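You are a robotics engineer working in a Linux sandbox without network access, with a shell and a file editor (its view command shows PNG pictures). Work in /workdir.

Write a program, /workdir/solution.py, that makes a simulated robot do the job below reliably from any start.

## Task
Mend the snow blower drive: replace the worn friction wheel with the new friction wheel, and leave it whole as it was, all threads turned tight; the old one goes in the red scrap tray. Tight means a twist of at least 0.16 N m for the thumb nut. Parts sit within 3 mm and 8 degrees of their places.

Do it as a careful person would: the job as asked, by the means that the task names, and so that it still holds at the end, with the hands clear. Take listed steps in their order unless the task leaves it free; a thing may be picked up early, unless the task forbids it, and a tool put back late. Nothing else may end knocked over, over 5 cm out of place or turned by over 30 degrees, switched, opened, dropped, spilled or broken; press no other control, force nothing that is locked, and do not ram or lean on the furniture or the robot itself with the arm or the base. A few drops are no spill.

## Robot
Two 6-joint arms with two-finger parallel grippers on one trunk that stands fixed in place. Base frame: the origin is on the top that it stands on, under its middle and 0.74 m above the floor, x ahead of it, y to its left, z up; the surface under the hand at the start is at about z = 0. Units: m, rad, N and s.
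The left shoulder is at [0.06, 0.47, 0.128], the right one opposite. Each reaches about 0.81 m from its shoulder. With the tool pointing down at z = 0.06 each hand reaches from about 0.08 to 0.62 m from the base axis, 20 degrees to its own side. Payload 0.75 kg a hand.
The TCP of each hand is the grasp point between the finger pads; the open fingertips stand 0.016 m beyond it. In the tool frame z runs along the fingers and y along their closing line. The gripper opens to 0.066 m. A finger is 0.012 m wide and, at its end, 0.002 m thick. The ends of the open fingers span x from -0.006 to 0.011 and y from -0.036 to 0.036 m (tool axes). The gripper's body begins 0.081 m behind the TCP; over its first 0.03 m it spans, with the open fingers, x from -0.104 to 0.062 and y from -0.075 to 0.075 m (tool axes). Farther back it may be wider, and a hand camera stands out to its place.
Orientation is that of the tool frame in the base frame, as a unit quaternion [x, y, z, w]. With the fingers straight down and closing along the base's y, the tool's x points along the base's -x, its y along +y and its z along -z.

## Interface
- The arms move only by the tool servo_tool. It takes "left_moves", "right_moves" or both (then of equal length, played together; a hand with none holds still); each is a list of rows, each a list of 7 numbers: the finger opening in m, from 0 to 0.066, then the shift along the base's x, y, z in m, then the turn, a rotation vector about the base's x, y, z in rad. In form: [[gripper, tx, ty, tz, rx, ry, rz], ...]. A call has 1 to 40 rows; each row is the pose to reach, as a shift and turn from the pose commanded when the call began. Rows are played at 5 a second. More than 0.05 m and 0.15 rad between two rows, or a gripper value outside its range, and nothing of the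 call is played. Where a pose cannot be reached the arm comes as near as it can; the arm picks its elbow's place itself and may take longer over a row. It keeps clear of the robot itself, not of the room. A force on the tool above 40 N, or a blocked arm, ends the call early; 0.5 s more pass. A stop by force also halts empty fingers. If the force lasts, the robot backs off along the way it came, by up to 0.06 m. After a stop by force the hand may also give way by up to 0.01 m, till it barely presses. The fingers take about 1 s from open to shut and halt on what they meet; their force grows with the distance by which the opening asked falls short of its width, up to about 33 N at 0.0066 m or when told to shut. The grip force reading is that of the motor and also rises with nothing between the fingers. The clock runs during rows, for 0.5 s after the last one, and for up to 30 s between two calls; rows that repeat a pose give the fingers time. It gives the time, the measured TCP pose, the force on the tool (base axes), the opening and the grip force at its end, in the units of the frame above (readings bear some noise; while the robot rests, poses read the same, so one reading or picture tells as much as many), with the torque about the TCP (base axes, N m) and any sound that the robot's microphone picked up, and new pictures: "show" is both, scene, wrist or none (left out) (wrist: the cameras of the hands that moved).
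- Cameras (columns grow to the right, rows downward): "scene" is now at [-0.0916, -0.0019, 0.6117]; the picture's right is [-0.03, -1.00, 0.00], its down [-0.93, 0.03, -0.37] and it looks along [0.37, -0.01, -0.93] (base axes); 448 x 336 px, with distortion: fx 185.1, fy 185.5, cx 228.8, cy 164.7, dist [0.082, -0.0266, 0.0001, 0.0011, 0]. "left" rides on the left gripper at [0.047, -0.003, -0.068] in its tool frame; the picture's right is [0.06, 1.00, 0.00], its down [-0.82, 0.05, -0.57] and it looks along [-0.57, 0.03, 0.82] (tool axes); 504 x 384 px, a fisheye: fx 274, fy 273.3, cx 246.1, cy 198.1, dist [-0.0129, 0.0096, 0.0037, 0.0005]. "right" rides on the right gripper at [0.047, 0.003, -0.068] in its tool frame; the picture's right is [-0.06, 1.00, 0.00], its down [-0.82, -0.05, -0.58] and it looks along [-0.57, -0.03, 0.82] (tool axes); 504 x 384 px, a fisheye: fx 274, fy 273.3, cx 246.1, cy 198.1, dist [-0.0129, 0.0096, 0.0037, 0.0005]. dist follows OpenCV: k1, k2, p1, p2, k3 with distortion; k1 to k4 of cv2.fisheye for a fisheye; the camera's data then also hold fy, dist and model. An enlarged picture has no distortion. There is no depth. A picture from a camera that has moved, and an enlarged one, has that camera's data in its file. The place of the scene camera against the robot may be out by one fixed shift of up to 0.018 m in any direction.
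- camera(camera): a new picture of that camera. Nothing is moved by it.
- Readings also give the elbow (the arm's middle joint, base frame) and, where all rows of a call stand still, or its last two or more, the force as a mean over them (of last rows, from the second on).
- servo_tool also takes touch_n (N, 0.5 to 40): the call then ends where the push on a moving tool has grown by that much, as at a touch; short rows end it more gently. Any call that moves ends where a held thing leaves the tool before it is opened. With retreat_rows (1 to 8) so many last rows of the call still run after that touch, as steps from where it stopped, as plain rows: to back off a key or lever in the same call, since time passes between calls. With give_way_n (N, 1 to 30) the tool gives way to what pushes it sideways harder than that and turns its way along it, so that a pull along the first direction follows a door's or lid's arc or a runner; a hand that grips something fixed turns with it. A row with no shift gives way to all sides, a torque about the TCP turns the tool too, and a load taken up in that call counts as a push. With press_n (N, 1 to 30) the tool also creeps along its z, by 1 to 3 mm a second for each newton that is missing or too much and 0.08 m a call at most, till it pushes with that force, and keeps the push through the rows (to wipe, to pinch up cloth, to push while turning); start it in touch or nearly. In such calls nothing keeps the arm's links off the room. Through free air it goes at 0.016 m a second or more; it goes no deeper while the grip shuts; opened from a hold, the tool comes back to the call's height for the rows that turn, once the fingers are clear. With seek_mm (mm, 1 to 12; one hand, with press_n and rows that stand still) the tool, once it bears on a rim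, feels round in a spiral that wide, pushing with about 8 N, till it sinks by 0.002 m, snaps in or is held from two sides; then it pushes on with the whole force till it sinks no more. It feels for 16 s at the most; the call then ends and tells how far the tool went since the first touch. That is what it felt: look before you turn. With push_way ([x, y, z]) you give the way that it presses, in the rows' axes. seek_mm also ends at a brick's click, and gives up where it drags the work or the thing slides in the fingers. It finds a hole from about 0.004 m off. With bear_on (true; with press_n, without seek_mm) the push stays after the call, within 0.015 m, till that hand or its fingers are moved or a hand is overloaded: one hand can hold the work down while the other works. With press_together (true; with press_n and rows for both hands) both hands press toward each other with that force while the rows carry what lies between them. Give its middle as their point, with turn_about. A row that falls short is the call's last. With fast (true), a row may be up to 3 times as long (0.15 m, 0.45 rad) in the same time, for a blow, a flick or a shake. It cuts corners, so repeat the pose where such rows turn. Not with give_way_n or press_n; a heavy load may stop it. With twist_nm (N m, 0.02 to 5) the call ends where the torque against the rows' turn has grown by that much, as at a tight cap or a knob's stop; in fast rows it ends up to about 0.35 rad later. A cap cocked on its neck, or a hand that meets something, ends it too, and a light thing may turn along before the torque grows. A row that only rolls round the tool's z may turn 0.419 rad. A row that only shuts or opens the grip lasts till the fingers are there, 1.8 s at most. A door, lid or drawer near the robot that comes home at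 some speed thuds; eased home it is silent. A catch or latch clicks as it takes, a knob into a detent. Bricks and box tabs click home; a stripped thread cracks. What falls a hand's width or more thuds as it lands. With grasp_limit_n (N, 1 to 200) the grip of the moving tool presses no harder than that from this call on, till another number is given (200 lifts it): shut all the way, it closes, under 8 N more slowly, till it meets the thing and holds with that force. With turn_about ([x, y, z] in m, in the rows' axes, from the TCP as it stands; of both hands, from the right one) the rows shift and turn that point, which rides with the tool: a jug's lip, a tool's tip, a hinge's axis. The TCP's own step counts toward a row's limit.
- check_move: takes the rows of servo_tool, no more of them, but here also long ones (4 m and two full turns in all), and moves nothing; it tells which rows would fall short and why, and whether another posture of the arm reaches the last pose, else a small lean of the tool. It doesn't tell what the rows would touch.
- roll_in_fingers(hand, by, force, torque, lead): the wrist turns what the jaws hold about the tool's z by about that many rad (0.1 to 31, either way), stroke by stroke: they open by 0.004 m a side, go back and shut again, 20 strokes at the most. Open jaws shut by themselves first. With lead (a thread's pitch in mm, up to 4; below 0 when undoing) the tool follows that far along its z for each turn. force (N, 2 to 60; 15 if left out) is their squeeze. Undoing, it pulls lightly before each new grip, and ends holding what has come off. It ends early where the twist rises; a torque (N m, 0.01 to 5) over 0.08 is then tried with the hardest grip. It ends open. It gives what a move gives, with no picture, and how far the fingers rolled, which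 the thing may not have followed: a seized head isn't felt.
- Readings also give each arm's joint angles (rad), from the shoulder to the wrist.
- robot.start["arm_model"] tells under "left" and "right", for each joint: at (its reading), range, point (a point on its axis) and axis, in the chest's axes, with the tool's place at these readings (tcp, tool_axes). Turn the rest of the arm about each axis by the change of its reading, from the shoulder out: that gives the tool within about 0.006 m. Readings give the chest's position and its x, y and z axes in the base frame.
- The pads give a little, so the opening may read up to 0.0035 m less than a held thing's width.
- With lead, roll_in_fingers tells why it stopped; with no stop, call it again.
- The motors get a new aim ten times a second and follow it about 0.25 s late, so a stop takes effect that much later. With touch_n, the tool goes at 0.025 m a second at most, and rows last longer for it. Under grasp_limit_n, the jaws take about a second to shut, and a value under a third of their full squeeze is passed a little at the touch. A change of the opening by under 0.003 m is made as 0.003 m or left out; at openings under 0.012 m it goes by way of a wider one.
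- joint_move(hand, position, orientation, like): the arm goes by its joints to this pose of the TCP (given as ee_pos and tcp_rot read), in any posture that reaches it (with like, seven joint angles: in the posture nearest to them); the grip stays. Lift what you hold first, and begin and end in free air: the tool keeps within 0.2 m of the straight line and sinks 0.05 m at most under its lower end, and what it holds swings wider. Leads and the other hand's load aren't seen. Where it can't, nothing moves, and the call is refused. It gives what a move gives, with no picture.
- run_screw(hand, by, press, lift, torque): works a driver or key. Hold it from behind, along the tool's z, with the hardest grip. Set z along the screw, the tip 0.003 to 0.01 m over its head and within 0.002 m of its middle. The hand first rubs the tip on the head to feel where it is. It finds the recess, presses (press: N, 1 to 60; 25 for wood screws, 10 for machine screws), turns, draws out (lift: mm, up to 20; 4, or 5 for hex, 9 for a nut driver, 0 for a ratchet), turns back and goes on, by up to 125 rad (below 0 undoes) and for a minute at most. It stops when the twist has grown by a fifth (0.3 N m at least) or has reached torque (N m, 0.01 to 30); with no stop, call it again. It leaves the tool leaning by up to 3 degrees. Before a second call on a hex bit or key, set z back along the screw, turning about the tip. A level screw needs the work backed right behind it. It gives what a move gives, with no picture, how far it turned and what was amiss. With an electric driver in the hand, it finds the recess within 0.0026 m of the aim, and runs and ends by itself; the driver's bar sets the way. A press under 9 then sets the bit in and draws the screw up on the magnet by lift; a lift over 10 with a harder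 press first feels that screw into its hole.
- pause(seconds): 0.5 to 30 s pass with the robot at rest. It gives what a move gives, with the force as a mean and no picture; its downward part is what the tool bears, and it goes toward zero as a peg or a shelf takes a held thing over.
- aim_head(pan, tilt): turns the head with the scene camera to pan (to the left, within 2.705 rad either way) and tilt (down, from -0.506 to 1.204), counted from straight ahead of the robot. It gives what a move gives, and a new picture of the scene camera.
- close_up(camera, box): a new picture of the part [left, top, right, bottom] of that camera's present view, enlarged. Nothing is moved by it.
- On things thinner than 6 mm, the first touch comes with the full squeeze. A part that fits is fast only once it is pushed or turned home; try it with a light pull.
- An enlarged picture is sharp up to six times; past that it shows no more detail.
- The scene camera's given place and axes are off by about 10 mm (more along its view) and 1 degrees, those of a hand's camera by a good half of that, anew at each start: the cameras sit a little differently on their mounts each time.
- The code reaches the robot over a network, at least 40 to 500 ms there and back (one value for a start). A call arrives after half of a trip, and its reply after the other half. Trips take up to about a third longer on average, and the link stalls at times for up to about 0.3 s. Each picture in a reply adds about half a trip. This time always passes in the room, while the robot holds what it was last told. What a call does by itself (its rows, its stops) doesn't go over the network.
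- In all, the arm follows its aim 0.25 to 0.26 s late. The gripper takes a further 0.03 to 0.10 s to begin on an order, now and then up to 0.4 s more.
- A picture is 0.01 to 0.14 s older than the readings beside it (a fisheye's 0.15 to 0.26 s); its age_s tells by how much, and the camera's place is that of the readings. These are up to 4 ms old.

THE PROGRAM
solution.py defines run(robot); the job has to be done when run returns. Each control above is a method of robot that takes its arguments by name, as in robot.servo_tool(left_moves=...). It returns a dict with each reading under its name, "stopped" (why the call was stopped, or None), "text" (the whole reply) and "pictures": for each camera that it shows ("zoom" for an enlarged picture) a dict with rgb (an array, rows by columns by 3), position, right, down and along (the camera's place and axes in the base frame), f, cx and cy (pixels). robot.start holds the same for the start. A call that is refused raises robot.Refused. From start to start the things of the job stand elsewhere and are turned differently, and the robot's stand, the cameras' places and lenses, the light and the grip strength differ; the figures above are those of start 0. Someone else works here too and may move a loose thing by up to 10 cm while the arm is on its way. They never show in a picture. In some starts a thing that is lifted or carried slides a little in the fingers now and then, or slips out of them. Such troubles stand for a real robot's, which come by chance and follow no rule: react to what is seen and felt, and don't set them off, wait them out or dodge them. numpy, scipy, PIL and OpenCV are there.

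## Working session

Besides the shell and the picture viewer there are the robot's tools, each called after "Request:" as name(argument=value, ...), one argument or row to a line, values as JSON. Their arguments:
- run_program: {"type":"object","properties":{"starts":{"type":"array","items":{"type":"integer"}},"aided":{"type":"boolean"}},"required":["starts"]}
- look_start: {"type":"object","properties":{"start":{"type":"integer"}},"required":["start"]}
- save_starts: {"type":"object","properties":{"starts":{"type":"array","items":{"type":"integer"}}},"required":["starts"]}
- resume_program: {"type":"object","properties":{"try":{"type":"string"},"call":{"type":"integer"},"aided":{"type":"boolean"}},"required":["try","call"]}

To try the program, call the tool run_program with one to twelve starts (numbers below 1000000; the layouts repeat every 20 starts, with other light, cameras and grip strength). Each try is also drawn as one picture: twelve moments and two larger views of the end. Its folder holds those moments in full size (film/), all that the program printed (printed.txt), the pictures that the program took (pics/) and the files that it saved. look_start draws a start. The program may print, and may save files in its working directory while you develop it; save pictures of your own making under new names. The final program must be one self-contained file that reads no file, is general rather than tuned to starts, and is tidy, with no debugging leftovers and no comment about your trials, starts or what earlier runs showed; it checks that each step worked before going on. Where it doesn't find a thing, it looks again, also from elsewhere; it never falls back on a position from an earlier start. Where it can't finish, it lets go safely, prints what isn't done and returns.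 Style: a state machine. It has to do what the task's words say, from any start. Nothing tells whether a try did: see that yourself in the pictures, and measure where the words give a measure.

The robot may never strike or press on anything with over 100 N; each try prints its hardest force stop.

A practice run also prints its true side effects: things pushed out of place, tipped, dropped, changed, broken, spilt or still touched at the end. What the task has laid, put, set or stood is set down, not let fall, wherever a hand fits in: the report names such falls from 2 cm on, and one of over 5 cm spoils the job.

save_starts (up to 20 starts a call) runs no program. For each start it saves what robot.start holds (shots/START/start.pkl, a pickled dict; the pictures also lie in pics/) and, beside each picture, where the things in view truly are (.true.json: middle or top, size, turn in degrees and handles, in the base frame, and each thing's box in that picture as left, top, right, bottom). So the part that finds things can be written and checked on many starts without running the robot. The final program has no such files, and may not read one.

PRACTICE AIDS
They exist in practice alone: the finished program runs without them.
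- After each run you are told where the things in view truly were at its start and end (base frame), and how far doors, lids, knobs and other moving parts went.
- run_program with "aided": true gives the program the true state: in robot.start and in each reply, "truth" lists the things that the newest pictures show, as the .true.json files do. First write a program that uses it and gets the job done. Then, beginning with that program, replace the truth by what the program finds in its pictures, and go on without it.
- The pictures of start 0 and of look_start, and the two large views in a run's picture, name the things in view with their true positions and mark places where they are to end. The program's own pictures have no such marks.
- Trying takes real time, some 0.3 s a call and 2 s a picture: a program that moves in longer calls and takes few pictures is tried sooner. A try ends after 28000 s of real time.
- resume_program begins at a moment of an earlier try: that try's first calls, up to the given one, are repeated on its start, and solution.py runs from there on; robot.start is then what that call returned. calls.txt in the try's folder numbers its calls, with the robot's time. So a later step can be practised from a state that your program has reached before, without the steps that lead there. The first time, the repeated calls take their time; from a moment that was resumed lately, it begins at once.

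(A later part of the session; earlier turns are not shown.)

```bash
cd /workdir; ls; ls dev; wc -l dev/*.py; cat dev/build.sh
```

```text
__pycache__
dev
mos.py
pics
runs
shots
solution.py
start0
tab.py
__pycache__
a1.py
a2.py
a3.py
a4.py
build.sh
crop.py
dev_tail.py
devtools.py
fing.py
g2.py
g3.py
geo.py
h.py
je.py
jr.py
lib.py
mounts.pkl
mv.py
old_p3_hand.py
old_p4_job.py
p1_vision.py
p2_parts.py
p3_hand.py
p4_bench.py
p5_job.py
resid.py
show.py
sv.py
t1.py
t2.py
t3.py
t4.py
t5.py
t6.py
t7.py
v.py
x1.py
x2.py
x3.py
x4.py
x5.py
xbase.py
    18 dev/a1.py
    11 dev/a2.py
     9 dev/a3.py
    17 dev/a4.py
    10 dev/crop.py
    93 dev/dev_tail.py
    22 dev/devtools.py
    77 dev/fing.py
    24 dev/g2.py
    19 dev/g3.py
    75 dev/geo.py
    34 dev/h.py
    23 dev/je.py
    17 dev/jr.py
    38 dev/lib.py
    13 dev/mv.py
   168 dev/old_p3_hand.py
   226 dev/old_p4_job.py
   364 dev/p1_vision.py
    68 dev/p2_parts.py
   352 dev/p3_hand.py
   349 dev/p4_bench.py
   431 dev/p5_job.py
    21 dev/resid.py
     9 dev/show.py
    14 dev/sv.py
    10 dev/t1.py
    12 dev/t2.py
    15 dev/t3.py
    29 dev/t4.py
    24 dev/t5.py
    10 dev/t6.py
     6 dev/t7.py
   107 dev/v.py
    42 dev/x1.py
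    24 dev/x2.py
    20 dev/x3.py
    15 dev/x4.py
    14 dev/x5.py
    79 dev/xbase.py
  2909 total
#!/bin/bash
# build.sh [resume tuple] [extra files]
cd /workdir/dev; R=${1:-None}; shift
(cat p1_vision.py p2_parts.py p3_hand.py p4_bench.py p5_job.py dev_tail.py "$@"; echo "RESUME = $R"; echo "VERBOSE = ${VERBOSE:-0}") > ../solution.py; python3 -m py_compile ../solution.py
```

```bash
cd /workdir/dev; cat p1_vision.py
```

```text
from collections import Counter
from enum import Enum

import cv2
import numpy as np
from scipy.spatial.transform import Rotation

MM = 1e-3
DEG = np.pi / 180
UP = np.array([0.0, 0.0, 1.0])


# ---------------------------------------------------------------- rigid motions

def pose(rot=None, at=(0, 0, 0)):
    T = np.eye(4)
    if rot is not None:
        T[:3, :3] = rot
    T[:3, 3] = at
    return T


def inverse(T):
    return pose(T[:3, :3].T, -T[:3, :3].T @ T[:3, 3])


def turn(vector):
    return Rotation.from_rotvec(vector).as_matrix()


def rotvec(T):
    return Rotation.from_matrix(T[:3, :3]).as_rotvec()


def carry(T, points):
    return np.asarray(points, float) @ T[:3, :3].T + T[:3, 3]


def motion(x):
    return pose(turn(x[3:]), x[:3])


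def flat(at, yaw=0.0):
    return pose(turn(UP * yaw), at)


def yaw_of(T):
    return np.arctan2(T[1, 0], T[0, 0])


def tilt_of(T):
    return np.arccos(np.clip(T[2, 2], -1, 1))


def moved(T, shift):
    return pose(T[:3, :3], T[:3, 3] + shift)


def difference(A, B):
    """The shift and the turn (base axes) that take pose B to pose A."""
    return np.r_[A[:3, 3] - B[:3, 3], rotvec(A[:3, :3] @ B[:3, :3].T)]


def displaced(T, x):
    return pose(turn(x[3:]) @ T[:3, :3], T[:3, 3] + x[:3])


def wrap(angle, period=2 * np.pi):
    return (angle + period / 2) % period - period / 2


def norm(v):
    return np.linalg.norm(v, axis=-1)


def unit(v):
    return v / (norm(v)[..., None] + 1e-12)


# ---------------------------------------------------------------- pictures

class View:
    """A picture with its camera. `place` is the camera's pose in the base frame."""

    def __init__(self, picture):
        self.rgb = picture['rgb']
        axes = np.array([picture['right'], picture['down'], picture['along']], float).T
        self.place = pose(Rotation.from_matrix(axes).as_matrix(), picture['position'])
        self.f = np.array([picture['f'], picture.get('fy', picture['f'])])
        self.c = np.array([picture['cx'], picture['cy']])
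        self.model = picture.get('model')
        self.dist = np.array(picture.get('dist', np.zeros(5)), float)
        self.fingers = None
        self.cues = {}

    def pixels(self, points):
        """Projects points given in the camera's frame."""
        xy, z, k = points[..., :2], points[..., 2:], self.dist
        if self.model == 'fisheye':
            r = norm(xy)[..., None] + 1e-12
            a = np.arctan2(r, z)
            b = a * a
            q = xy / r * a * (1 + b * (k[0] + b * (k[1] + b * (k[2] + b * k[3]))))
        else:
            q = xy / np.maximum(z, 1e-4)
            if self.model:
                b = np.minimum((q * q).sum(-1, keepdims=True), 2.5)
                q = q * (1 + b * (k[0] + b * k[1]) + 2 * (q @ k[[3, 2]])[..., None]) + b * k[[3, 2]]
        return q * self.f + self.c

    def rays(self, uv):
        """Directions, in the base frame, in which these pixels look."""
        uv = np.asarray(uv, float).reshape(-1, 1, 2)
        K = np.array([[self.f[0], 0, self.c[0]], [0, self.f[1], self.c[1]], [0, 0, 1]])
        if self.model == 'fisheye':
            q = cv2.fisheye.undistortPoints(uv, K, self.dist[:4])
        else:
            q = cv2.undistortPoints(uv, K, self.dist)
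        return unit(np.c_[q.reshape(-1, 2), np.ones(len(q))]) @ self.place[:3, :3].T

    def project(self, points):
        return self.pixels(carry(inverse(self.place), points))

    def on_level(self, uv, z):
        d, eye = self.rays(uv), self.place[:3, 3]
        return eye + d * ((z - eye[2]) / np.minimum(d[:, 2], -1e-3))[:, None]

    def shows(self, points):
        """Which points (base frame) lie inside the picture and not behind the hand's own fingers."""
        local = carry(inverse(self.place), points)
        uv = self.pixels(local)
        size = np.array(self.rgb.shape[1::-1])
        seen = (local[..., 2] > 0.01) & (uv > 4).all(-1) & (uv < size - 5).all(-1)
        if self.fingers is not None:
            for planes in self.fingers:
                seen &= (unit(local) @ planes.T < -0.012).any(-1)
        return seen

    def cue(self, name):
        """The picture as one number a pixel: how light, red, blue or golden it is."""
        if name not in self.cues:
            r, g, b = cv2.split(cv2.GaussianBlur(self.rgb.astype(np.float32), (0, 0), 0.7))
            around = cv2.GaussianBlur(r + g + b + 90, (0, 0), 6 if self.model == 'fisheye' else 1)
            self.cues[name] = {'light': lambda: np.sqrt((r + g + b) / 3 + 4) / 6,
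                               'red': lambda: 2.5 * (r - g) / around,
                               'blue': lambda: 2.5 * (b - r) / around,
                               'gold': lambda: 3.5 * (g - b) / around}[name]()
        return self.cues[name]

    def sample(self, name, uv):
        uv = uv.astype(np.float32)
        return cv2.remap(self.cue(name), uv[..., 0], uv[..., 1], cv2.INTER_LINEAR,
                         borderMode=cv2.BORDER_REPLICATE)


CUES = ('light', 'red', 'blue', 'gold')
EDGE = np.dtype([('at', float, 3), ('along', float, 3), ('out', float, 3), ('cue', int), ('sign', int),
                 ('rank', int), ('side', int), ('tag', 'U8')])
NEAR, FAR = 1, -1


def edge(at, along, out, cue, sign, rank=0, side=0, tag=''):
    """Points of an outline. sign is +1 where the cue falls outward, -1 where it rises, 0 for either.
    Rank 0 is used to find a thing, higher ranks only to refine; some edges show only on one side."""
    e = np.zeros(len(at), EDGE)
    e['at'], e['along'], e['out'] = at, along, out
    e['cue'], e['sign'], e['rank'], e['side'], e['tag'] = CUES.index(cue), sign, rank, side, tag
    return e


def ring(radius, z, cue, sign, rank=0, side=0, at=(0, 0), tag=''):
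    """A level circle; lengths in mm."""
    a = np.linspace(0, 2 * np.pi, int(np.clip(3 * radius, 24, 120)), endpoint=False)
    out = np.c_[np.cos(a), np.sin(a), 0 * a]
    return edge((np.r_[at, z] + radius * out) * MM, np.cross(UP, out), out, cue, sign, rank, side, tag)


def line(a, b, out, count, cue, sign, rank=0, side=0, tag=''):
    """A straight edge; lengths in mm."""
    a, b = np.array(a, float), np.array(b, float)
    share = (np.arange(count)[:, None] + 1) / (count + 1)
    return edge((a + (b - a) * share) * MM, unit(b - a), out, cue, sign, rank, side, tag)


class Shape:
    """What can be seen of a thing: its edges, the upright tubes (x, y, bore, radius, foot, top; mm)
    that make up its body, and the posts (x, y, radius, foot, top, cue, sign, rank) whose sides show."""

    def __init__(self, edges=(), tubes=(), posts=()):
        self.edges = np.concatenate([np.zeros(0, EDGE), *edges])
        self.tubes, self.posts = list(tubes), list(posts)

    def __add__(self, other):
        return Shape([self.edges, other.edges], self.tubes + other.tubes, self.posts + other.posts)

    def shifted(self, x, y, z):
        edges = self.edges.copy()
        edges['at'] += np.array([x, y, z]) * MM
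        return Shape([edges], [(a + x, b + y, c, d, e + z, f + z) for a, b, c, d, e, f in self.tubes],
                     [(a + x, b + y, c, d + z, e + z, *rest) for a, b, c, d, e, *rest in self.posts])

    def without(self, *tags):
        return Shape([self.edges[~np.isin(self.edges['tag'], tags)]], self.tubes, self.posts)

    def hides(self, points, eye):
        """Which points the body hides from the eye (all in the shape's frame)."""
        hidden = np.zeros(len(points), bool)
        d = eye - points
        rise = np.where(np.abs(d[:, 2]) < 1e-9, 1e-9, d[:, 2])
        skin = 0.2 * MM
        for x, y, bore, radius, foot, top in np.reshape(self.tubes, (-1, 6)) * MM:
            ends = (np.array([[foot + skin], [top - skin]]) - points[:, 2]) / rise
            t0, t1 = np.clip(np.sort(ends, axis=0), 0, 1)
            q = points[:, :2] - (x, y)
            nearest = np.clip(-(q * d[:, :2]).sum(1) / (norm(d[:, :2]) ** 2 + 1e-12), t0, t1)
            r0, r1, least = (norm(q + d[:, :2] * t[:, None]) for t in (t0, t1, nearest))
            hidden |= (t1 > t0) & (least < radius - skin) & (np.maximum(r0, r1) > (bore + skin) * (bore > 0))
        return hidden

    def outline(self, eye):
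        """The edges that can be seen from the eye (in the shape's frame)."""
        edges = [self.edges]
        for x, y, radius, foot, top, cue, sign, rank in self.posts:
            to_eye = eye[:2] / MM - (x, y)
            if norm(to_eye) > 1.5 * radius:
                for side in (-1, 1):
                    a = np.arctan2(to_eye[1], to_eye[0]) + side * np.arccos(radius / norm(to_eye))
                    out = np.array([np.cos(a), np.sin(a), 0])
                    edges.append(line((x, y, foot) + radius * out, (x, y, top) + radius * out, out,
                                      int(np.clip(top - foot, 4, 20) // 1.5), cue, sign, rank, tag='post'))
        e = np.concatenate(edges)
        e = e[e['side'] * ((eye - e['at']) * e['out']).sum(1) >= 0]
        return e[~self.hides(e['at'], eye)]


def seen_edges(view, shape, T, others=()):
    """The edges of a shape at pose T that the picture should show; `others` are (shape, pose) in the way."""
    eye = view.place[:3, 3]
    e = shape.outline(carry(inverse(T), eye))
    points = carry(T, e['at'])
    keep = view.shows(points)
    for other, place in others:
        keep &= ~other.hides(carry(inverse(place), points), carry(inverse(place), eye))
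    return e[keep]


def measure(view, e, T, reach):
    """Looks across each expected edge for the real one; gives its pixel, the normal and whether it was found."""
    uv = view.project(carry(T, e['at']))
    along = unit(view.project(carry(T, e['at'] + 1e-4 * e['along'])) - uv)
    normal = along[:, ::-1] * (1, -1)
    normal *= np.sign(((view.project(carry(T, e['at'] + 1e-4 * e['out'])) - uv) * normal).sum(1))[:, None]
    t = np.arange(-int(2 * reach) - 3, int(2 * reach) + 4) / 2
    profile = np.zeros((len(e), len(t)))
    for cue in np.unique(e['cue']):
        k = e['cue'] == cue
        profile[k] = view.sample(CUES[cue], uv[k, None] + normal[k, None] * t[:, None])
    step, t = (profile[:, :-4] - profile[:, 4:]) / 2, t[2:-2]
    step = np.where(e['sign'][:, None] == 0, np.abs(step), step * e['sign'][:, None])
    peak = (step[:, 1:-1] >= step[:, :-2]) & (step[:, 1:-1] >= step[:, 2:])
    best = np.argmax((step * (1 - 0.4 * (t / reach) ** 2))[:, 1:-1] * peak, axis=1) + 1
    a, b, c = (step[np.arange(len(e)), best + i] for i in (-1, 0, 1))
    found = (b > 0.02) & (b >= a) & (b >= c)
    offset = t[best] + 0.25 * (a - c) / np.minimum(a - 2 * b + c, -1e-6)
    return uv + normal * (offset * found)[:, None], normal, found


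class Fit:
    """Moves a shape from a guessed pose until its edges lie on those in one or more pictures.

    `spread` is how far the guess may be off: shifts and turns in the frame `pivot`.
    `slack` is how far (m) an edge may lie from its guessed place."""

    def __init__(self, views, shapes, guess, spread, pivot=None, slack=0.006, others=()):
        views, shapes = (x if isinstance(x, list) else [x] for x in (views, shapes))
        pivot = guess if pivot is None else pivot
        self.place = lambda x: pivot @ motion(x) @ inverse(pivot) @ guess
        prior = np.diag(1 / np.square(spread))
        x = np.zeros(6)
        centre = carry(guess, shapes[0].edges['at'].mean(0))
        zoom = views[0].f[0] / norm(centre - views[0].place[:3, 3])
        finest = max(2.0, 0.0009 * zoom)
        reaches = [max(3.0, slack * zoom)]
        while reaches[-1] > finest:
            reaches.append(max(finest, reaches[-1] * 0.62))
        for reach in reaches + [finest]:
            rank = 0 if reach > 3.5 * finest else 1 if reach > 1.5 * finest else 2
            sets = []
            for view, shape in zip(views, shapes):
                e = seen_edges(view, shape, self.place(x), others)
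                e = e[e['rank'] <= rank]
                if len(e):
                    sets.append((view, e, *measure(view, e, self.place(x), reach)))
            if not sets:
                break
            found = np.concatenate([s[4] for s in sets])
            for scale in np.array([0.6, 0.3, 0.22]) * reach:
                r = self.misses(sets, x)
                J = np.array([self.misses(sets, x + h) - r for h in 1e-6 * np.eye(6)]).T * 1e6
                weighted = J.T * found / (scale ** 2 + r ** 2) / 4
                x = x - np.linalg.solve(weighted @ J + prior, weighted @ r + prior @ x)
        self.x, self.pose = x, self.place(x)
        self.edges, self.hit, self.doubt = np.zeros(0, EDGE), np.zeros(0, bool), np.array(spread)
        if sets:
            self.edges = np.concatenate([s[1] for s in sets])
            self.hit = found & (np.abs(self.misses(sets, x)) < 0.75 * finest)
            self.doubt = np.sqrt(np.diag(np.linalg.inv(weighted @ J + prior)))

    def misses(self, sets, x):
        T = self.place(x)
        return np.concatenate([((view.project(carry(T, e['at'])) - uv) * normal).sum(1)
                               for view, e, uv, normal, _ in sets])

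    def share(self, tag=None, least=12):
        """The share of the main edges, or of those with a tag, that were found where they belong."""
        k = self.edges['rank'] == 0 if tag is None else self.edges['tag'] == tag
        return self.hit[k].sum() / max(k.sum(), least)


def contrast(view, e, points, width):
    """For each row of points (base frame) of the edges e, from -1 to 1: how well the picture bears them out."""
    inner, outer = (view.project(points + s * width * e['out']) for s in (-1, 1))
    seen = view.shows(points)
    score = np.zeros(points.shape[:-1])
    for cue in np.unique(e['cue']):
        k = e['cue'] == cue
        score[:, k] = view.sample(CUES[cue], inner[:, k]) - view.sample(CUES[cue], outer[:, k])
    score = np.where(e['sign'] == 0, np.abs(score) * 2, score * e['sign'])
    return (np.clip(score / 0.3, -1, 1) * seen).sum(1) / np.maximum(seen.sum(1), 0.6 * len(e))


def search(view, shape, guess, span, step, yaws=(0.0,), count=3):
    """Tries a shape at level shifts (and yaws) from a guessed pose; gives the best (score, pose) pairs."""
    ticks = np.arange(-span, span + step / 2, step)
    shifts = np.stack(np.meshgrid(ticks, ticks, [0.0]), -1).reshape(-1, 3)
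    shifts = shifts[norm(shifts) <= span + step]
    found = []
    for yaw in yaws:
        T = guess @ flat((0, 0, 0), yaw)
        e = shape.outline(carry(inverse(T), view.place[:3, 3]))
        e = e[e['rank'] == 0]
        e = e[::len(e) // 70 + 1]
        e['out'] = e['out'] @ T[:3, :3].T
        points = carry(T, e['at'])
        scores = np.concatenate([contrast(view, e, points + part[:, None], 0.8 * step)
                                 for part in np.array_split(shifts, len(shifts) // 3000 + 1)])
        found += [(scores[i], moved(T, shifts[i])) for i in np.argsort(-scores)[:40 * count]]
    best = []
    for score, T in sorted(found, key=lambda f: -f[0]):
        if len(best) < count and all(norm((T - other)[:3, 3]) > 4 * step for _, other in best):
            best.append((score, T))
    return best


def turn_to_holes(view, shape, T):
    """The pose T of a disc with three holes, turned so that they lie where the picture shows them."""
    holes = shape.edges[shape.edges['tag'] == 'hole']
    turned = [T @ flat((0, 0, 0), yaw) for yaw in np.arange(-60, 60, 1.5) * DEG]
    scores = []
    for place in turned:
        e = holes.copy()
        e['out'] = e['out'] @ place[:3, :3].T
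        scores.append(contrast(view, e, carry(place, e['at'])[None], 1.2 * MM)[0])
    return turned[np.argmax(scores)]
```

```bash
cd /workdir/dev; cat p2_parts.py
```

```text
# ---------------------------------------------------------------- the parts (mm, each from its own underside)

THIRD = 2 * np.pi / 3
STUDS = [(50 * np.cos(k * THIRD), 50 * np.sin(k * THIRD)) for k in range(3)]


def wheel_body(inside):
    return [(0, 0, 11.5, 20, 0, 24), (0, 0, 11.5, inside + 0.4, 0, 3), (0, 0, inside, 75, 0, 13.5)]


BEARING = Shape([ring(16.95, 12, 'blue', 1, tag='bearing'), ring(12.0, 12, 'blue', -1, 1, tag='bearing'),
                 ring(20, 11.5, 'light', 0, 2, FAR)], [(0, 0, 8.7, 19.8, 0, 12)])
NUT = Shape([ring(12.85, 31.6, 'red', 1, 0, FAR, tag='nut'), ring(12.85, 19.9, 'red', 1, tag='nut'),
             ring(8, 0.3, 'gold', 1, 1, NEAR, tag='foot')],
            [(0, 0, 0, 12.85, 19.9, 32), (0, 0, 0, 8, 0, 20)],
            [(0, 0, 13, 20, 31, 'red', 1, 1), (0, 0, 8, 0, 20, 'gold', 1, 1)])
PLATE = Shape([ring(61.5, 3, 'light', 0, tag='plate'), ring(25.6, 15.5, 'light', 0, 2),
               ring(21.3, 15.5, 'light', 0, 2),
               *(ring(4.6, 3, 'light', 0, 1, at=at, tag='hole') for at in STUDS)],
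              [(0, 0, 21, 61.5, 0, 3), (0, 0, 21, 25.6, 0, 15.5)])
WORN = Shape([ring(63.6, 3, 'red', 1, tag='worn'), ring(63.5, 13.4, 'red', 1, 0, NEAR, tag='worn'),
              ring(63.4, 13.4, 'light', -1, 2, FAR), ring(73.9, 13.4, 'light', 0, 2, FAR),
              ring(20, 23.3, 'light', 0, 2, tag='hub'), ring(11.8, 23.3, 'light', 0, 2, tag='hub')], wheel_body(63.6))
NEW = Shape([ring(64.9, 3, 'gold', 1, tag='new'), ring(64.8, 13.4, 'gold', 1, 0, NEAR, tag='new'),
             ring(75.2, 13.3, 'light', -1, 0, FAR, tag='tyre'), ring(75.5, 1, 'light', -1, 0, NEAR, tag='tyre'),
             ring(19.9, 23.9, 'light', 0, 2, tag='hub'), ring(12.3, 23.9, 'light', 0, 2, tag='hub'),
             *(ring(4.4, 3, 'gold', -1, 1, at=at, tag='hole') for at in STUDS)], wheel_body(64.9))
PLATE_ON_WORN = Shape([ring(61.5, 3, 'light', 1, tag='plate'), ring(25.6, 15.5, 'light', 0, 2)], PLATE.tubes)
PLATE_ON_NEW = Shape([ring(64.9, 0, 'light', 1, tag='plate'), ring(64.8, 10.4, 'light', 1, 0, NEAR, tag='plate'),
                      ring(61.5, 3, 'gold', -1, 2, tag='rim'), ring(25.6, 15.5, 'light', 0, 2),
                      ring(19.9, 20.9, 'gold', 1, 1, FAR, tag='hub')], PLATE.tubes)
SHAFT = Shape([ring(6.95, 119.3, 'light', 0, 2, tag='shaft'),
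               *(ring(3, 69.6, 'light', 0, 2, at=at, tag='stud') for at in STUDS)],
              [(0, 0, 0, 8.5, 50, 118), (0, 0, 0, 10.5, 50, 105), (0, 0, 0, 59.6, 44, 50)])
FLANGE = Shape([ring(59.6, 50, 'light', 0, tag='flange')])
SIDES = [np.array(v) for v in ((1, 0, 0), (0, 1, 0), (-1, 0, 0), (0, -1, 0))]
TRAY = Shape([line(95 * (out - along) + z * UP, 95 * (out + along) + z * UP, out, 24, 'red', 1, side=side)
              for out, along in zip(SIDES, SIDES[1:] + SIDES[:1]) for z, side in ((25, FAR), (1, NEAR))])

FINGER_TIP = [(9.1, 1.6, 15.2), (9.1, 0, 15.2), (-0.5, 0, 14.9)]
FINGER_SIDES = [((16.25, 16.85, -20), FINGER_TIP[0]), (FINGER_TIP[1], FINGER_TIP[2]),
                (FINGER_TIP[2], (-22.4, 6.05, -45))]
FINGER_INSIDE = np.array([3, 12, -15])


def finger_sides(width):
    """For each finger, the straight edges (tool frame, mm) of its outline in the hand's camera, and a point in it."""
    for side in (-1, 1):
        def put(p):
            return (np.array(p) + (0, width / MM / 2, 0)) * (1, side, 1)
        yield [(put(a), put(b)) for a, b in FINGER_SIDES], put(FINGER_INSIDE)


def finger_planes(width, mount):
    """For each finger, the inward normals (camera frame) of the planes that bound what it hides."""
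    for sides, inside in finger_sides(width):
        normals = np.array([unit(np.cross(*carry(inverse(mount), np.array(s) * MM))) for s in sides])
        yield normals * np.sign(normals @ carry(inverse(mount), inside * MM))[:, None]


def finger_shape(width, mount):
    edges = []
    for (sides, _), planes in zip(finger_sides(width), finger_planes(width, mount)):
        for (a, b), inward, count in zip(sides, planes, (25, 6, 25)):
            edges.append(line(a, b, -mount[:3, :3] @ inward, count, 'light', -1))
    return Shape(edges)
```

```bash
cd /workdir/dev; cat p3_hand.py
```

```text
# ---------------------------------------------------------------- an arm with its gripper and camera

OPEN = 0.066
PAD = np.array([0.0015, 0.0, 0.009])
WRIST, STRETCH, FOLD = 0.2, 0.595, 0.19
SWING_IN, SWING_OUT, ROLL = 1.315, 1.1, 2.88
JOINTS = [0, 1, 3, 4, 5, 6]
FRICTION_BAND = np.array([0.0045, 0.009, 0.007, 0.0025, 0.002, 0.003])
CAMERA_MOUNT = {'left': pose(turn([-0.4895, -0.4618, 1.4596]), [0.0470, -0.0028, -0.0690]),
                'right': pose(turn([-0.4688, -0.4982, 1.5750]), [0.0471, 0.0028, -0.0686])}


class Trouble(Exception):
    """A step did not work."""


def pointing_down(heading, lean=0.0):
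    """Tool axes with the camera looking toward `heading`; `lean` swings the fingers that way, too."""
    ch, sh, cl, sl = np.cos(heading), np.sin(heading), np.cos(lean), np.sin(lean)
    return np.array([[-ch * cl, -sh, ch * sl], [-sh * cl, ch, sh * sl], [-sl, 0, -cl]])


def heading_of(tool):
    return np.arctan2(-tool[0, 1], tool[1, 1])


def pads_at(point, axes):
    """The tool pose that has the middle of its finger pads at a point."""
    return pose(axes, point - axes @ PAD)


def apart(A, B):
    return norm(difference(A, B) * (1, 1, 1, 0.1, 0.1, 0.1))


class Link:
    """The robot, with its newest readings."""

    def __init__(self, robot):
        self.robot, self.last, self.heard = robot, dict(robot.start), ''

    def call(self, name, **arguments):
        try:
            reply = getattr(self.robot, name)(**arguments)
        except self.robot.Refused as refusal:
            raise Trouble(f'{name} was refused: {refusal}')
        self.last.update(reply)
        self.heard += str(reply.get('heard') or '')
        return reply


class Hand:
    """Poses given to and by a hand are true ones: the motors' readings plus the error that its camera has seen."""

    def __init__(self, link, side):
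        self.link, self.side = link, side
        model, chest = link.last['arm_model'][side], np.array(link.last['chest position'])
        self.zero = np.array(model['at'])[JOINTS]
        self.hinges = np.array(model['point'])[JOINTS] + chest
        self.axes = unit(np.array(model['axis'])[JOINTS])
        self.tool_at_zero = pose(Rotation.from_matrix(np.array(model['tool_axes']).T).as_matrix(),
                                 model['tcp'] + chest)
        self.shoulder = self.hinges[1]
        self.mount = CAMERA_MOUNT[side]
        self.error, self.known_errors = np.zeros(6), []
        self.friction, self.sag, self.axis = np.zeros(6), np.zeros(3), UP
        self.opening = OPEN
        self.held = None

    # readings

    def read(self, name):
        return np.array(self.link.last[f'{self.side}_{name}'])

    @property
    def joints(self):
        return self.read('joint angles')[JOINTS]

    @property
    def reading(self):
        return pose(Rotation.from_quat(self.read('tcp_rot')).as_matrix(), self.read('ee_pos'))

    @property
    def tool(self):
        return displaced(self.reading, self.error)

    @property
    def height(self):
        return self.tool[2, 3]

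    @property
    def underside(self):
        return (self.tool @ self.held.grasp)[2, 3]

    @property
    def twist(self):
        """The torque with which what is held resists a clockwise turn."""
        return -self.read('torque') @ self.reading[:3, 2]

    @property
    def width(self):
        return float(self.read('width'))

    # reach

    def azimuth(self, tool):
        wrist = carry(tool, (0, 0, -WRIST)) - self.shoulder
        return np.arctan2(wrist[1], wrist[0])

    def roll(self, tool):
        return wrap(heading_of(tool) - self.azimuth(tool))

    def spare(self, *tools):
        """How far (m) these tool poses lie inside the arm's reach."""
        margins = []
        for tool in tools:
            wrist = carry(tool, (0, 0, -WRIST)) - self.error[:3] - self.shoulder
            wrist += np.cross(self.error[3:], WRIST * tool[:3, 2])
            inward, radius = np.arctan2(wrist[1], wrist[0]) * -np.sign(self.shoulder[1]), norm(wrist[:2])
            margins += [STRETCH - norm(wrist), radius - FOLD, norm(tool[:2, 3] - self.shoulder[:2]) - 0.85 * FOLD,
                        (SWING_IN - inward) * radius, (SWING_OUT + inward) * radius,
                        ROLL - abs(self.roll(tool) - self.error[5])]
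        return min(margins)

    def eased(self, tool, about=None):
        """The tool pose, tilted as little as it takes about a point (the pads) to bring it into reach."""
        about = carry(tool, PAD) if about is None else about
        for angle in np.arange(0, 45) * DEG:
            tilts = [turn([angle * np.cos(a), angle * np.sin(a), 0]) for a in np.arange(0, 360, 15) * DEG]
            best = max((pose(tilt, about - tilt @ about) @ tool for tilt in tilts), key=self.spare)
            if self.spare(best) >= 0:
                return best
        raise Trouble(f'the {self.side} hand cannot reach {tool[:3, 3].round(2)}')

    def jacobian(self):
        T, axes, hinges = np.eye(4), [], []
        for axis, hinge, angle in zip(self.axes, self.hinges, self.joints - self.zero):
            axes.append(T[:3, :3] @ axis)
            hinges.append(carry(T, hinge))
            rot = turn(axis * angle)
            T = T @ pose(rot, hinge - rot @ hinge)
        return np.vstack([np.cross(axes, (T @ self.tool_at_zero)[:3, 3] - hinges).T, np.transpose(axes)])

    # moving

    def servo(self, rows, **options):
        before = self.joints
        reply = self.link.call('servo_tool', **{f'{self.side}_moves': np.asarray(rows, float).tolist()}, **options)
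        change = self.joints - before
        self.friction = np.where(np.abs(change) > 0.003, np.sign(change), self.friction)
        if self.held and (self.width < self.held.width - 0.005 or 'left the tool' in (reply['stopped'] or '')):
            part, self.held = self.held, None
            part.state, part.pose, part.seen, self.opening = 'lost', self.tool @ part.grasp, False, part.opening
            raise Trouble(f'the {part.name} slipped out of the fingers')
        return reply

    def path(self, target, step):
        """Shifts and turns that lead straight to a tool pose, with the wrist rolling the way it can."""
        start = self.reading
        goal = pose(turn(-self.error[3:]) @ target[:3, :3], target[:3, 3] - self.error[:3])
        swings = [rotvec(T[:3, :3] @ pointing_down(heading_of(T)).T) for T in (start, goal)]
        twist = self.roll(goal) - self.roll(start) + self.azimuth(goal) - self.azimuth(start)
        shift = goal[:3, 3] - start[:3, 3]
        count = int(max(1, np.ceil(norm(shift) / step), np.ceil((abs(twist) + norm(swings[1] - swings[0])) / 0.135)))
        return [np.r_[shift * s, rotvec(turn(swings[0] * (1 - s) + swings[1] * s)
                                        @ pointing_down(heading_of(start) + twist * s) @ start[:3, :3].T)]
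                for s in np.arange(1, count + 1) / count]

    def move(self, target, step=0.025, exact=False, **options):
        """Goes straight toward a tool pose. `exact` first takes up the joints' friction, for fine moves."""
        path, leg = self.path(target, step), max(int(0.1 / step), 4 if self.held else 8)
        for _ in range(len(path) // leg):
            if len(path) > leg + 2:
                reply = self.servo([[self.opening, *way] for way in path[:leg]], **options)
                if reply['stopped']:
                    return reply
                path = self.path(target, step)
        before, friction = self.joints, self.friction
        if exact:
            J = self.jacobian()
            wanted = np.linalg.solve(J.T @ J + 1e-6 * np.eye(6), J.T @ path[-1])
            extra = FRICTION_BAND * (np.sign(wanted) - friction) * np.clip(np.abs(wanted) / 0.0015 - 0.4, 0, 1)
            path = [way + J @ extra * min(1, (k + 1) / 4) for k, way in enumerate(path + path[-1:] * 3)]
            path = path[:max(4, len(path) - 3)]
        reply = self.servo([[self.opening, *way] for way in (path + path[-1:])[:40]], **options)
        if exact:
            self.friction = np.clip(friction + (wanted + extra - (self.joints - before)) / FRICTION_BAND, -1, 1)
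        return reply

    def go(self, target, near=0.003, step=0.025):
        """Moves to a tool pose and corrects until it is there, level errors counting most."""
        for _ in range(5):
            reply = self.move(target, step, exact=True)
            if reply['stopped']:
                raise Trouble(f'the {self.side} hand was stopped on its way: {reply["stopped"]}')
            miss = norm(difference(target, self.tool) * (1, 1, 0.5, 0.05, 0.05, 0.05))
            if miss < near:
                break
        note('go', self, target, _)
        if miss > near + 0.006:
            raise Trouble(f'the {self.side} hand does not get to {target[:3, 3].round(2)}')

    def rise(self, height, step=0.01):
        """Lifts the tool straight up to at least this height, as far as the arm reaches."""
        if self.height < height:
            target = self.eased(moved(self.tool, UP * (height + 0.004 - self.height)))
            for _ in range(4):
                if self.height < height:
                    self.move(target, step, exact=True)

    def miss(self, target):
        """The level shift that brings the pads, or the underside of what they hold, over its place at a tool pose."""
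        point = self.held.grasp[:3, 3] if self.held else PAD
        return (carry(target, point) - carry(self.tool, point)) * (1, 1, 0)

    def sink(self, target, depth, **options):
        """One step down, steering toward a tool pose. The wrist sticks and jumps in small moves, so it is left
        to run on the way it goes, and the shoulder alone steers sideways."""
        start, miss, friction = self.reading[:3, 3], self.miss(target), self.friction[0]
        sideways = np.cross(UP, start - self.hinges[0])
        swing = miss @ sideways / (sideways @ sideways)
        slack = FRICTION_BAND[0] * (np.sign(swing) - friction) * (abs(swing) > 0.0006)
        steer, count = np.r_[miss + slack * sideways, (swing + slack) * UP], int(np.clip(depth / 0.004 + 1, 3, 39))
        rows = [[self.opening, *steer * min(1, k / 2) - np.r_[UP, 0, 0, 0] * depth * min(1, k / count)]
                for k in range(1, count + 2)]
        reply = self.servo(rows, **options)
        swung = (self.reading[:3, 3] - start) @ sideways / (sideways @ sideways)
        self.friction[0] = np.clip(friction + (swing + slack - swung) / FRICTION_BAND[0], -1, 1)
        return reply

    def approach(self, target):
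        """Comes straight down to a tool pose in steps that grow shorter, without ever backing up."""
        for _ in range(12):
            left = self.height - target[2, 3]
            if left < 0.0015:
                break
            if self.sink(target, max(0.0025, 0.45 * left))['stopped']:
                raise Trouble(f'the {self.side} hand was stopped on its way down')
            note('approach', self, target)

    def lower(self, target, force=4.0):
        """Goes down toward a tool pose until the tool bears on something; gives whether it does."""
        for attempt in range(8):
            before = self.height
            if before < target[2, 3] + 0.002:
                return False
            self.sink(target, max(0.005, before - target[2, 3]), touch_n=force)
            note('lower', self, target)
            if attempt and before - self.height < 0.0012:
                break
        return True

    def ease_off(self):
        """Takes back the aim until the tool barely presses."""
        for _ in range(4):
            push = self.read('wrist_force')[2]
            if push > 6:
                self.shift(UP * min(0.012, push / 2500))

    def shift(self, way, **options):
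        return self.servo([[self.opening, *way, 0, 0, 0]] * 2, **options)

    def grip(self, opening, rest=2):
        self.opening = min(opening, OPEN)
        self.servo([[self.opening, 0, 0, 0, 0, 0, 0]] * rest)

    def spin(self, angle, first=(), step=0.4, same_axis=False, **options):
        """Plays the rows `first`, then rolls the wrist (anticlockwise from above)."""
        rows = [np.array(row, float) for row in first] or [np.r_[self.opening, np.zeros(6)]]
        start, self.opening = rows[-1], rows[-1][0]
        if not same_axis:
            self.axis = turn(start[4:]) @ unit(self.sag - self.reading[:3, 2])
        for share in np.linspace(0, 1, int(abs(angle) / step) + 2)[1:]:
            rows.append(np.r_[start[:4], rotvec(turn(self.axis * angle * share) @ turn(start[4:]))])
        return self.servo(rows + rows[-1:], **options)

    def spin_true(self, angle):
        """Rolls the wrist in free air and learns from its wobble how far the tool hangs off its aim."""
        before = -self.reading[:3, 2]
        self.spin(angle)
        wobble = -self.reading[:3, 2] - before
        self.sag += np.linalg.lstsq(turn(before * angle) - np.eye(3), wobble, rcond=1e-3)[0]
        self.sag *= min(1, 0.05 / (norm(self.sag) + 1e-9))
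        note('sag', self, wobble)

    def pull(self, force=8.0):
        """Tries what the fingers hold with a light pull; gives whether it came away."""
        start = self.height
        for _ in range(3):
            reply = self.servo([[self.opening, 0, 0, 0.004 * k, 0, 0, 0] for k in range(1, 6)], touch_n=force)
            note('pull', self, start)
            if self.height > start + 0.008 or reply['stopped'] and self.height < start + 0.0035:
                break
        return self.height > start + 0.006

    def hold(self, part, place):
        """Takes in that the fingers have shut on a part, which centres it and squares it to their pads."""
        grasp = inverse(self.tool) @ place
        centre = carry(grasp, part.grip * UP)
        part.grasp = pose(turn((-grasp[1, 2], 0, 0)), centre * (1, 0, 1)) @ pose(None, -centre) @ grasp
        self.held, part.state = part, 'held'

    def putting(self, place, heading, period=None):
        """The tool pose that sets what is held upright at a place, turned by whole periods toward a heading."""
        yaw = wrap(heading - heading_of(place @ inverse(self.held.grasp)))
        yaw -= wrap(yaw, period) if period else 0
        return place @ flat((0, 0, 0), yaw) @ inverse(self.held.grasp)

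    # seeing

    def look(self):
        view = View(self.link.call('camera', camera=self.side)['pictures'][self.side])
        view.reading = view.place @ inverse(CAMERA_MOUNT[self.side])
        view.reading[:3, 3] = self.reading[:3, 3]
        view.tool = displaced(view.reading, self.error)
        view.place = view.tool @ self.mount
        view.fingers = list(finger_planes(self.width, self.mount))
        return view

    def calibrate(self):
        """Finds how the camera sits on the hand from the outline of the fingers at two openings."""
        views, shapes = [], []
        for opening in (0.03, OPEN):
            self.grip(opening, rest=4)
            view = self.look()
            view.place, view.fingers = self.mount, None
            views.append(view)
            shapes.append(finger_shape(self.width, self.mount))
        fit = Fit(views, shapes, np.eye(4), [0.004, 0.004, 0.007, 0.008, 0.008, 0.008], self.mount, slack=0.011)
        if fit.share() > 0.6:
            self.mount = inverse(fit.pose) @ self.mount
        return fit.share() > 0.6

    def correct(self, view, seen, true):
        """Takes in that a thing which truly has one pose was seen at another."""
        tool = true @ inverse(seen) @ view.tool
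        self.error = difference(tool, view.reading)
        view.tool, view.place = tool, tool @ self.mount

    def remember(self):
        self.known_errors.insert(0, (self.tool, self.error))

    def recall(self, target):
        """Takes up the error that was measured nearest to a tool pose, turned with the shoulder."""
        if self.known_errors:
            tool, error = min(self.known_errors, key=lambda known: apart(target, known[0]))
            self.error = (error.reshape(2, 3) @ turn(UP * (self.azimuth(tool) - self.azimuth(target)))).ravel()

    def knows(self, target):
        return any(apart(target, tool) < 0.03 for tool, _ in self.known_errors)
```

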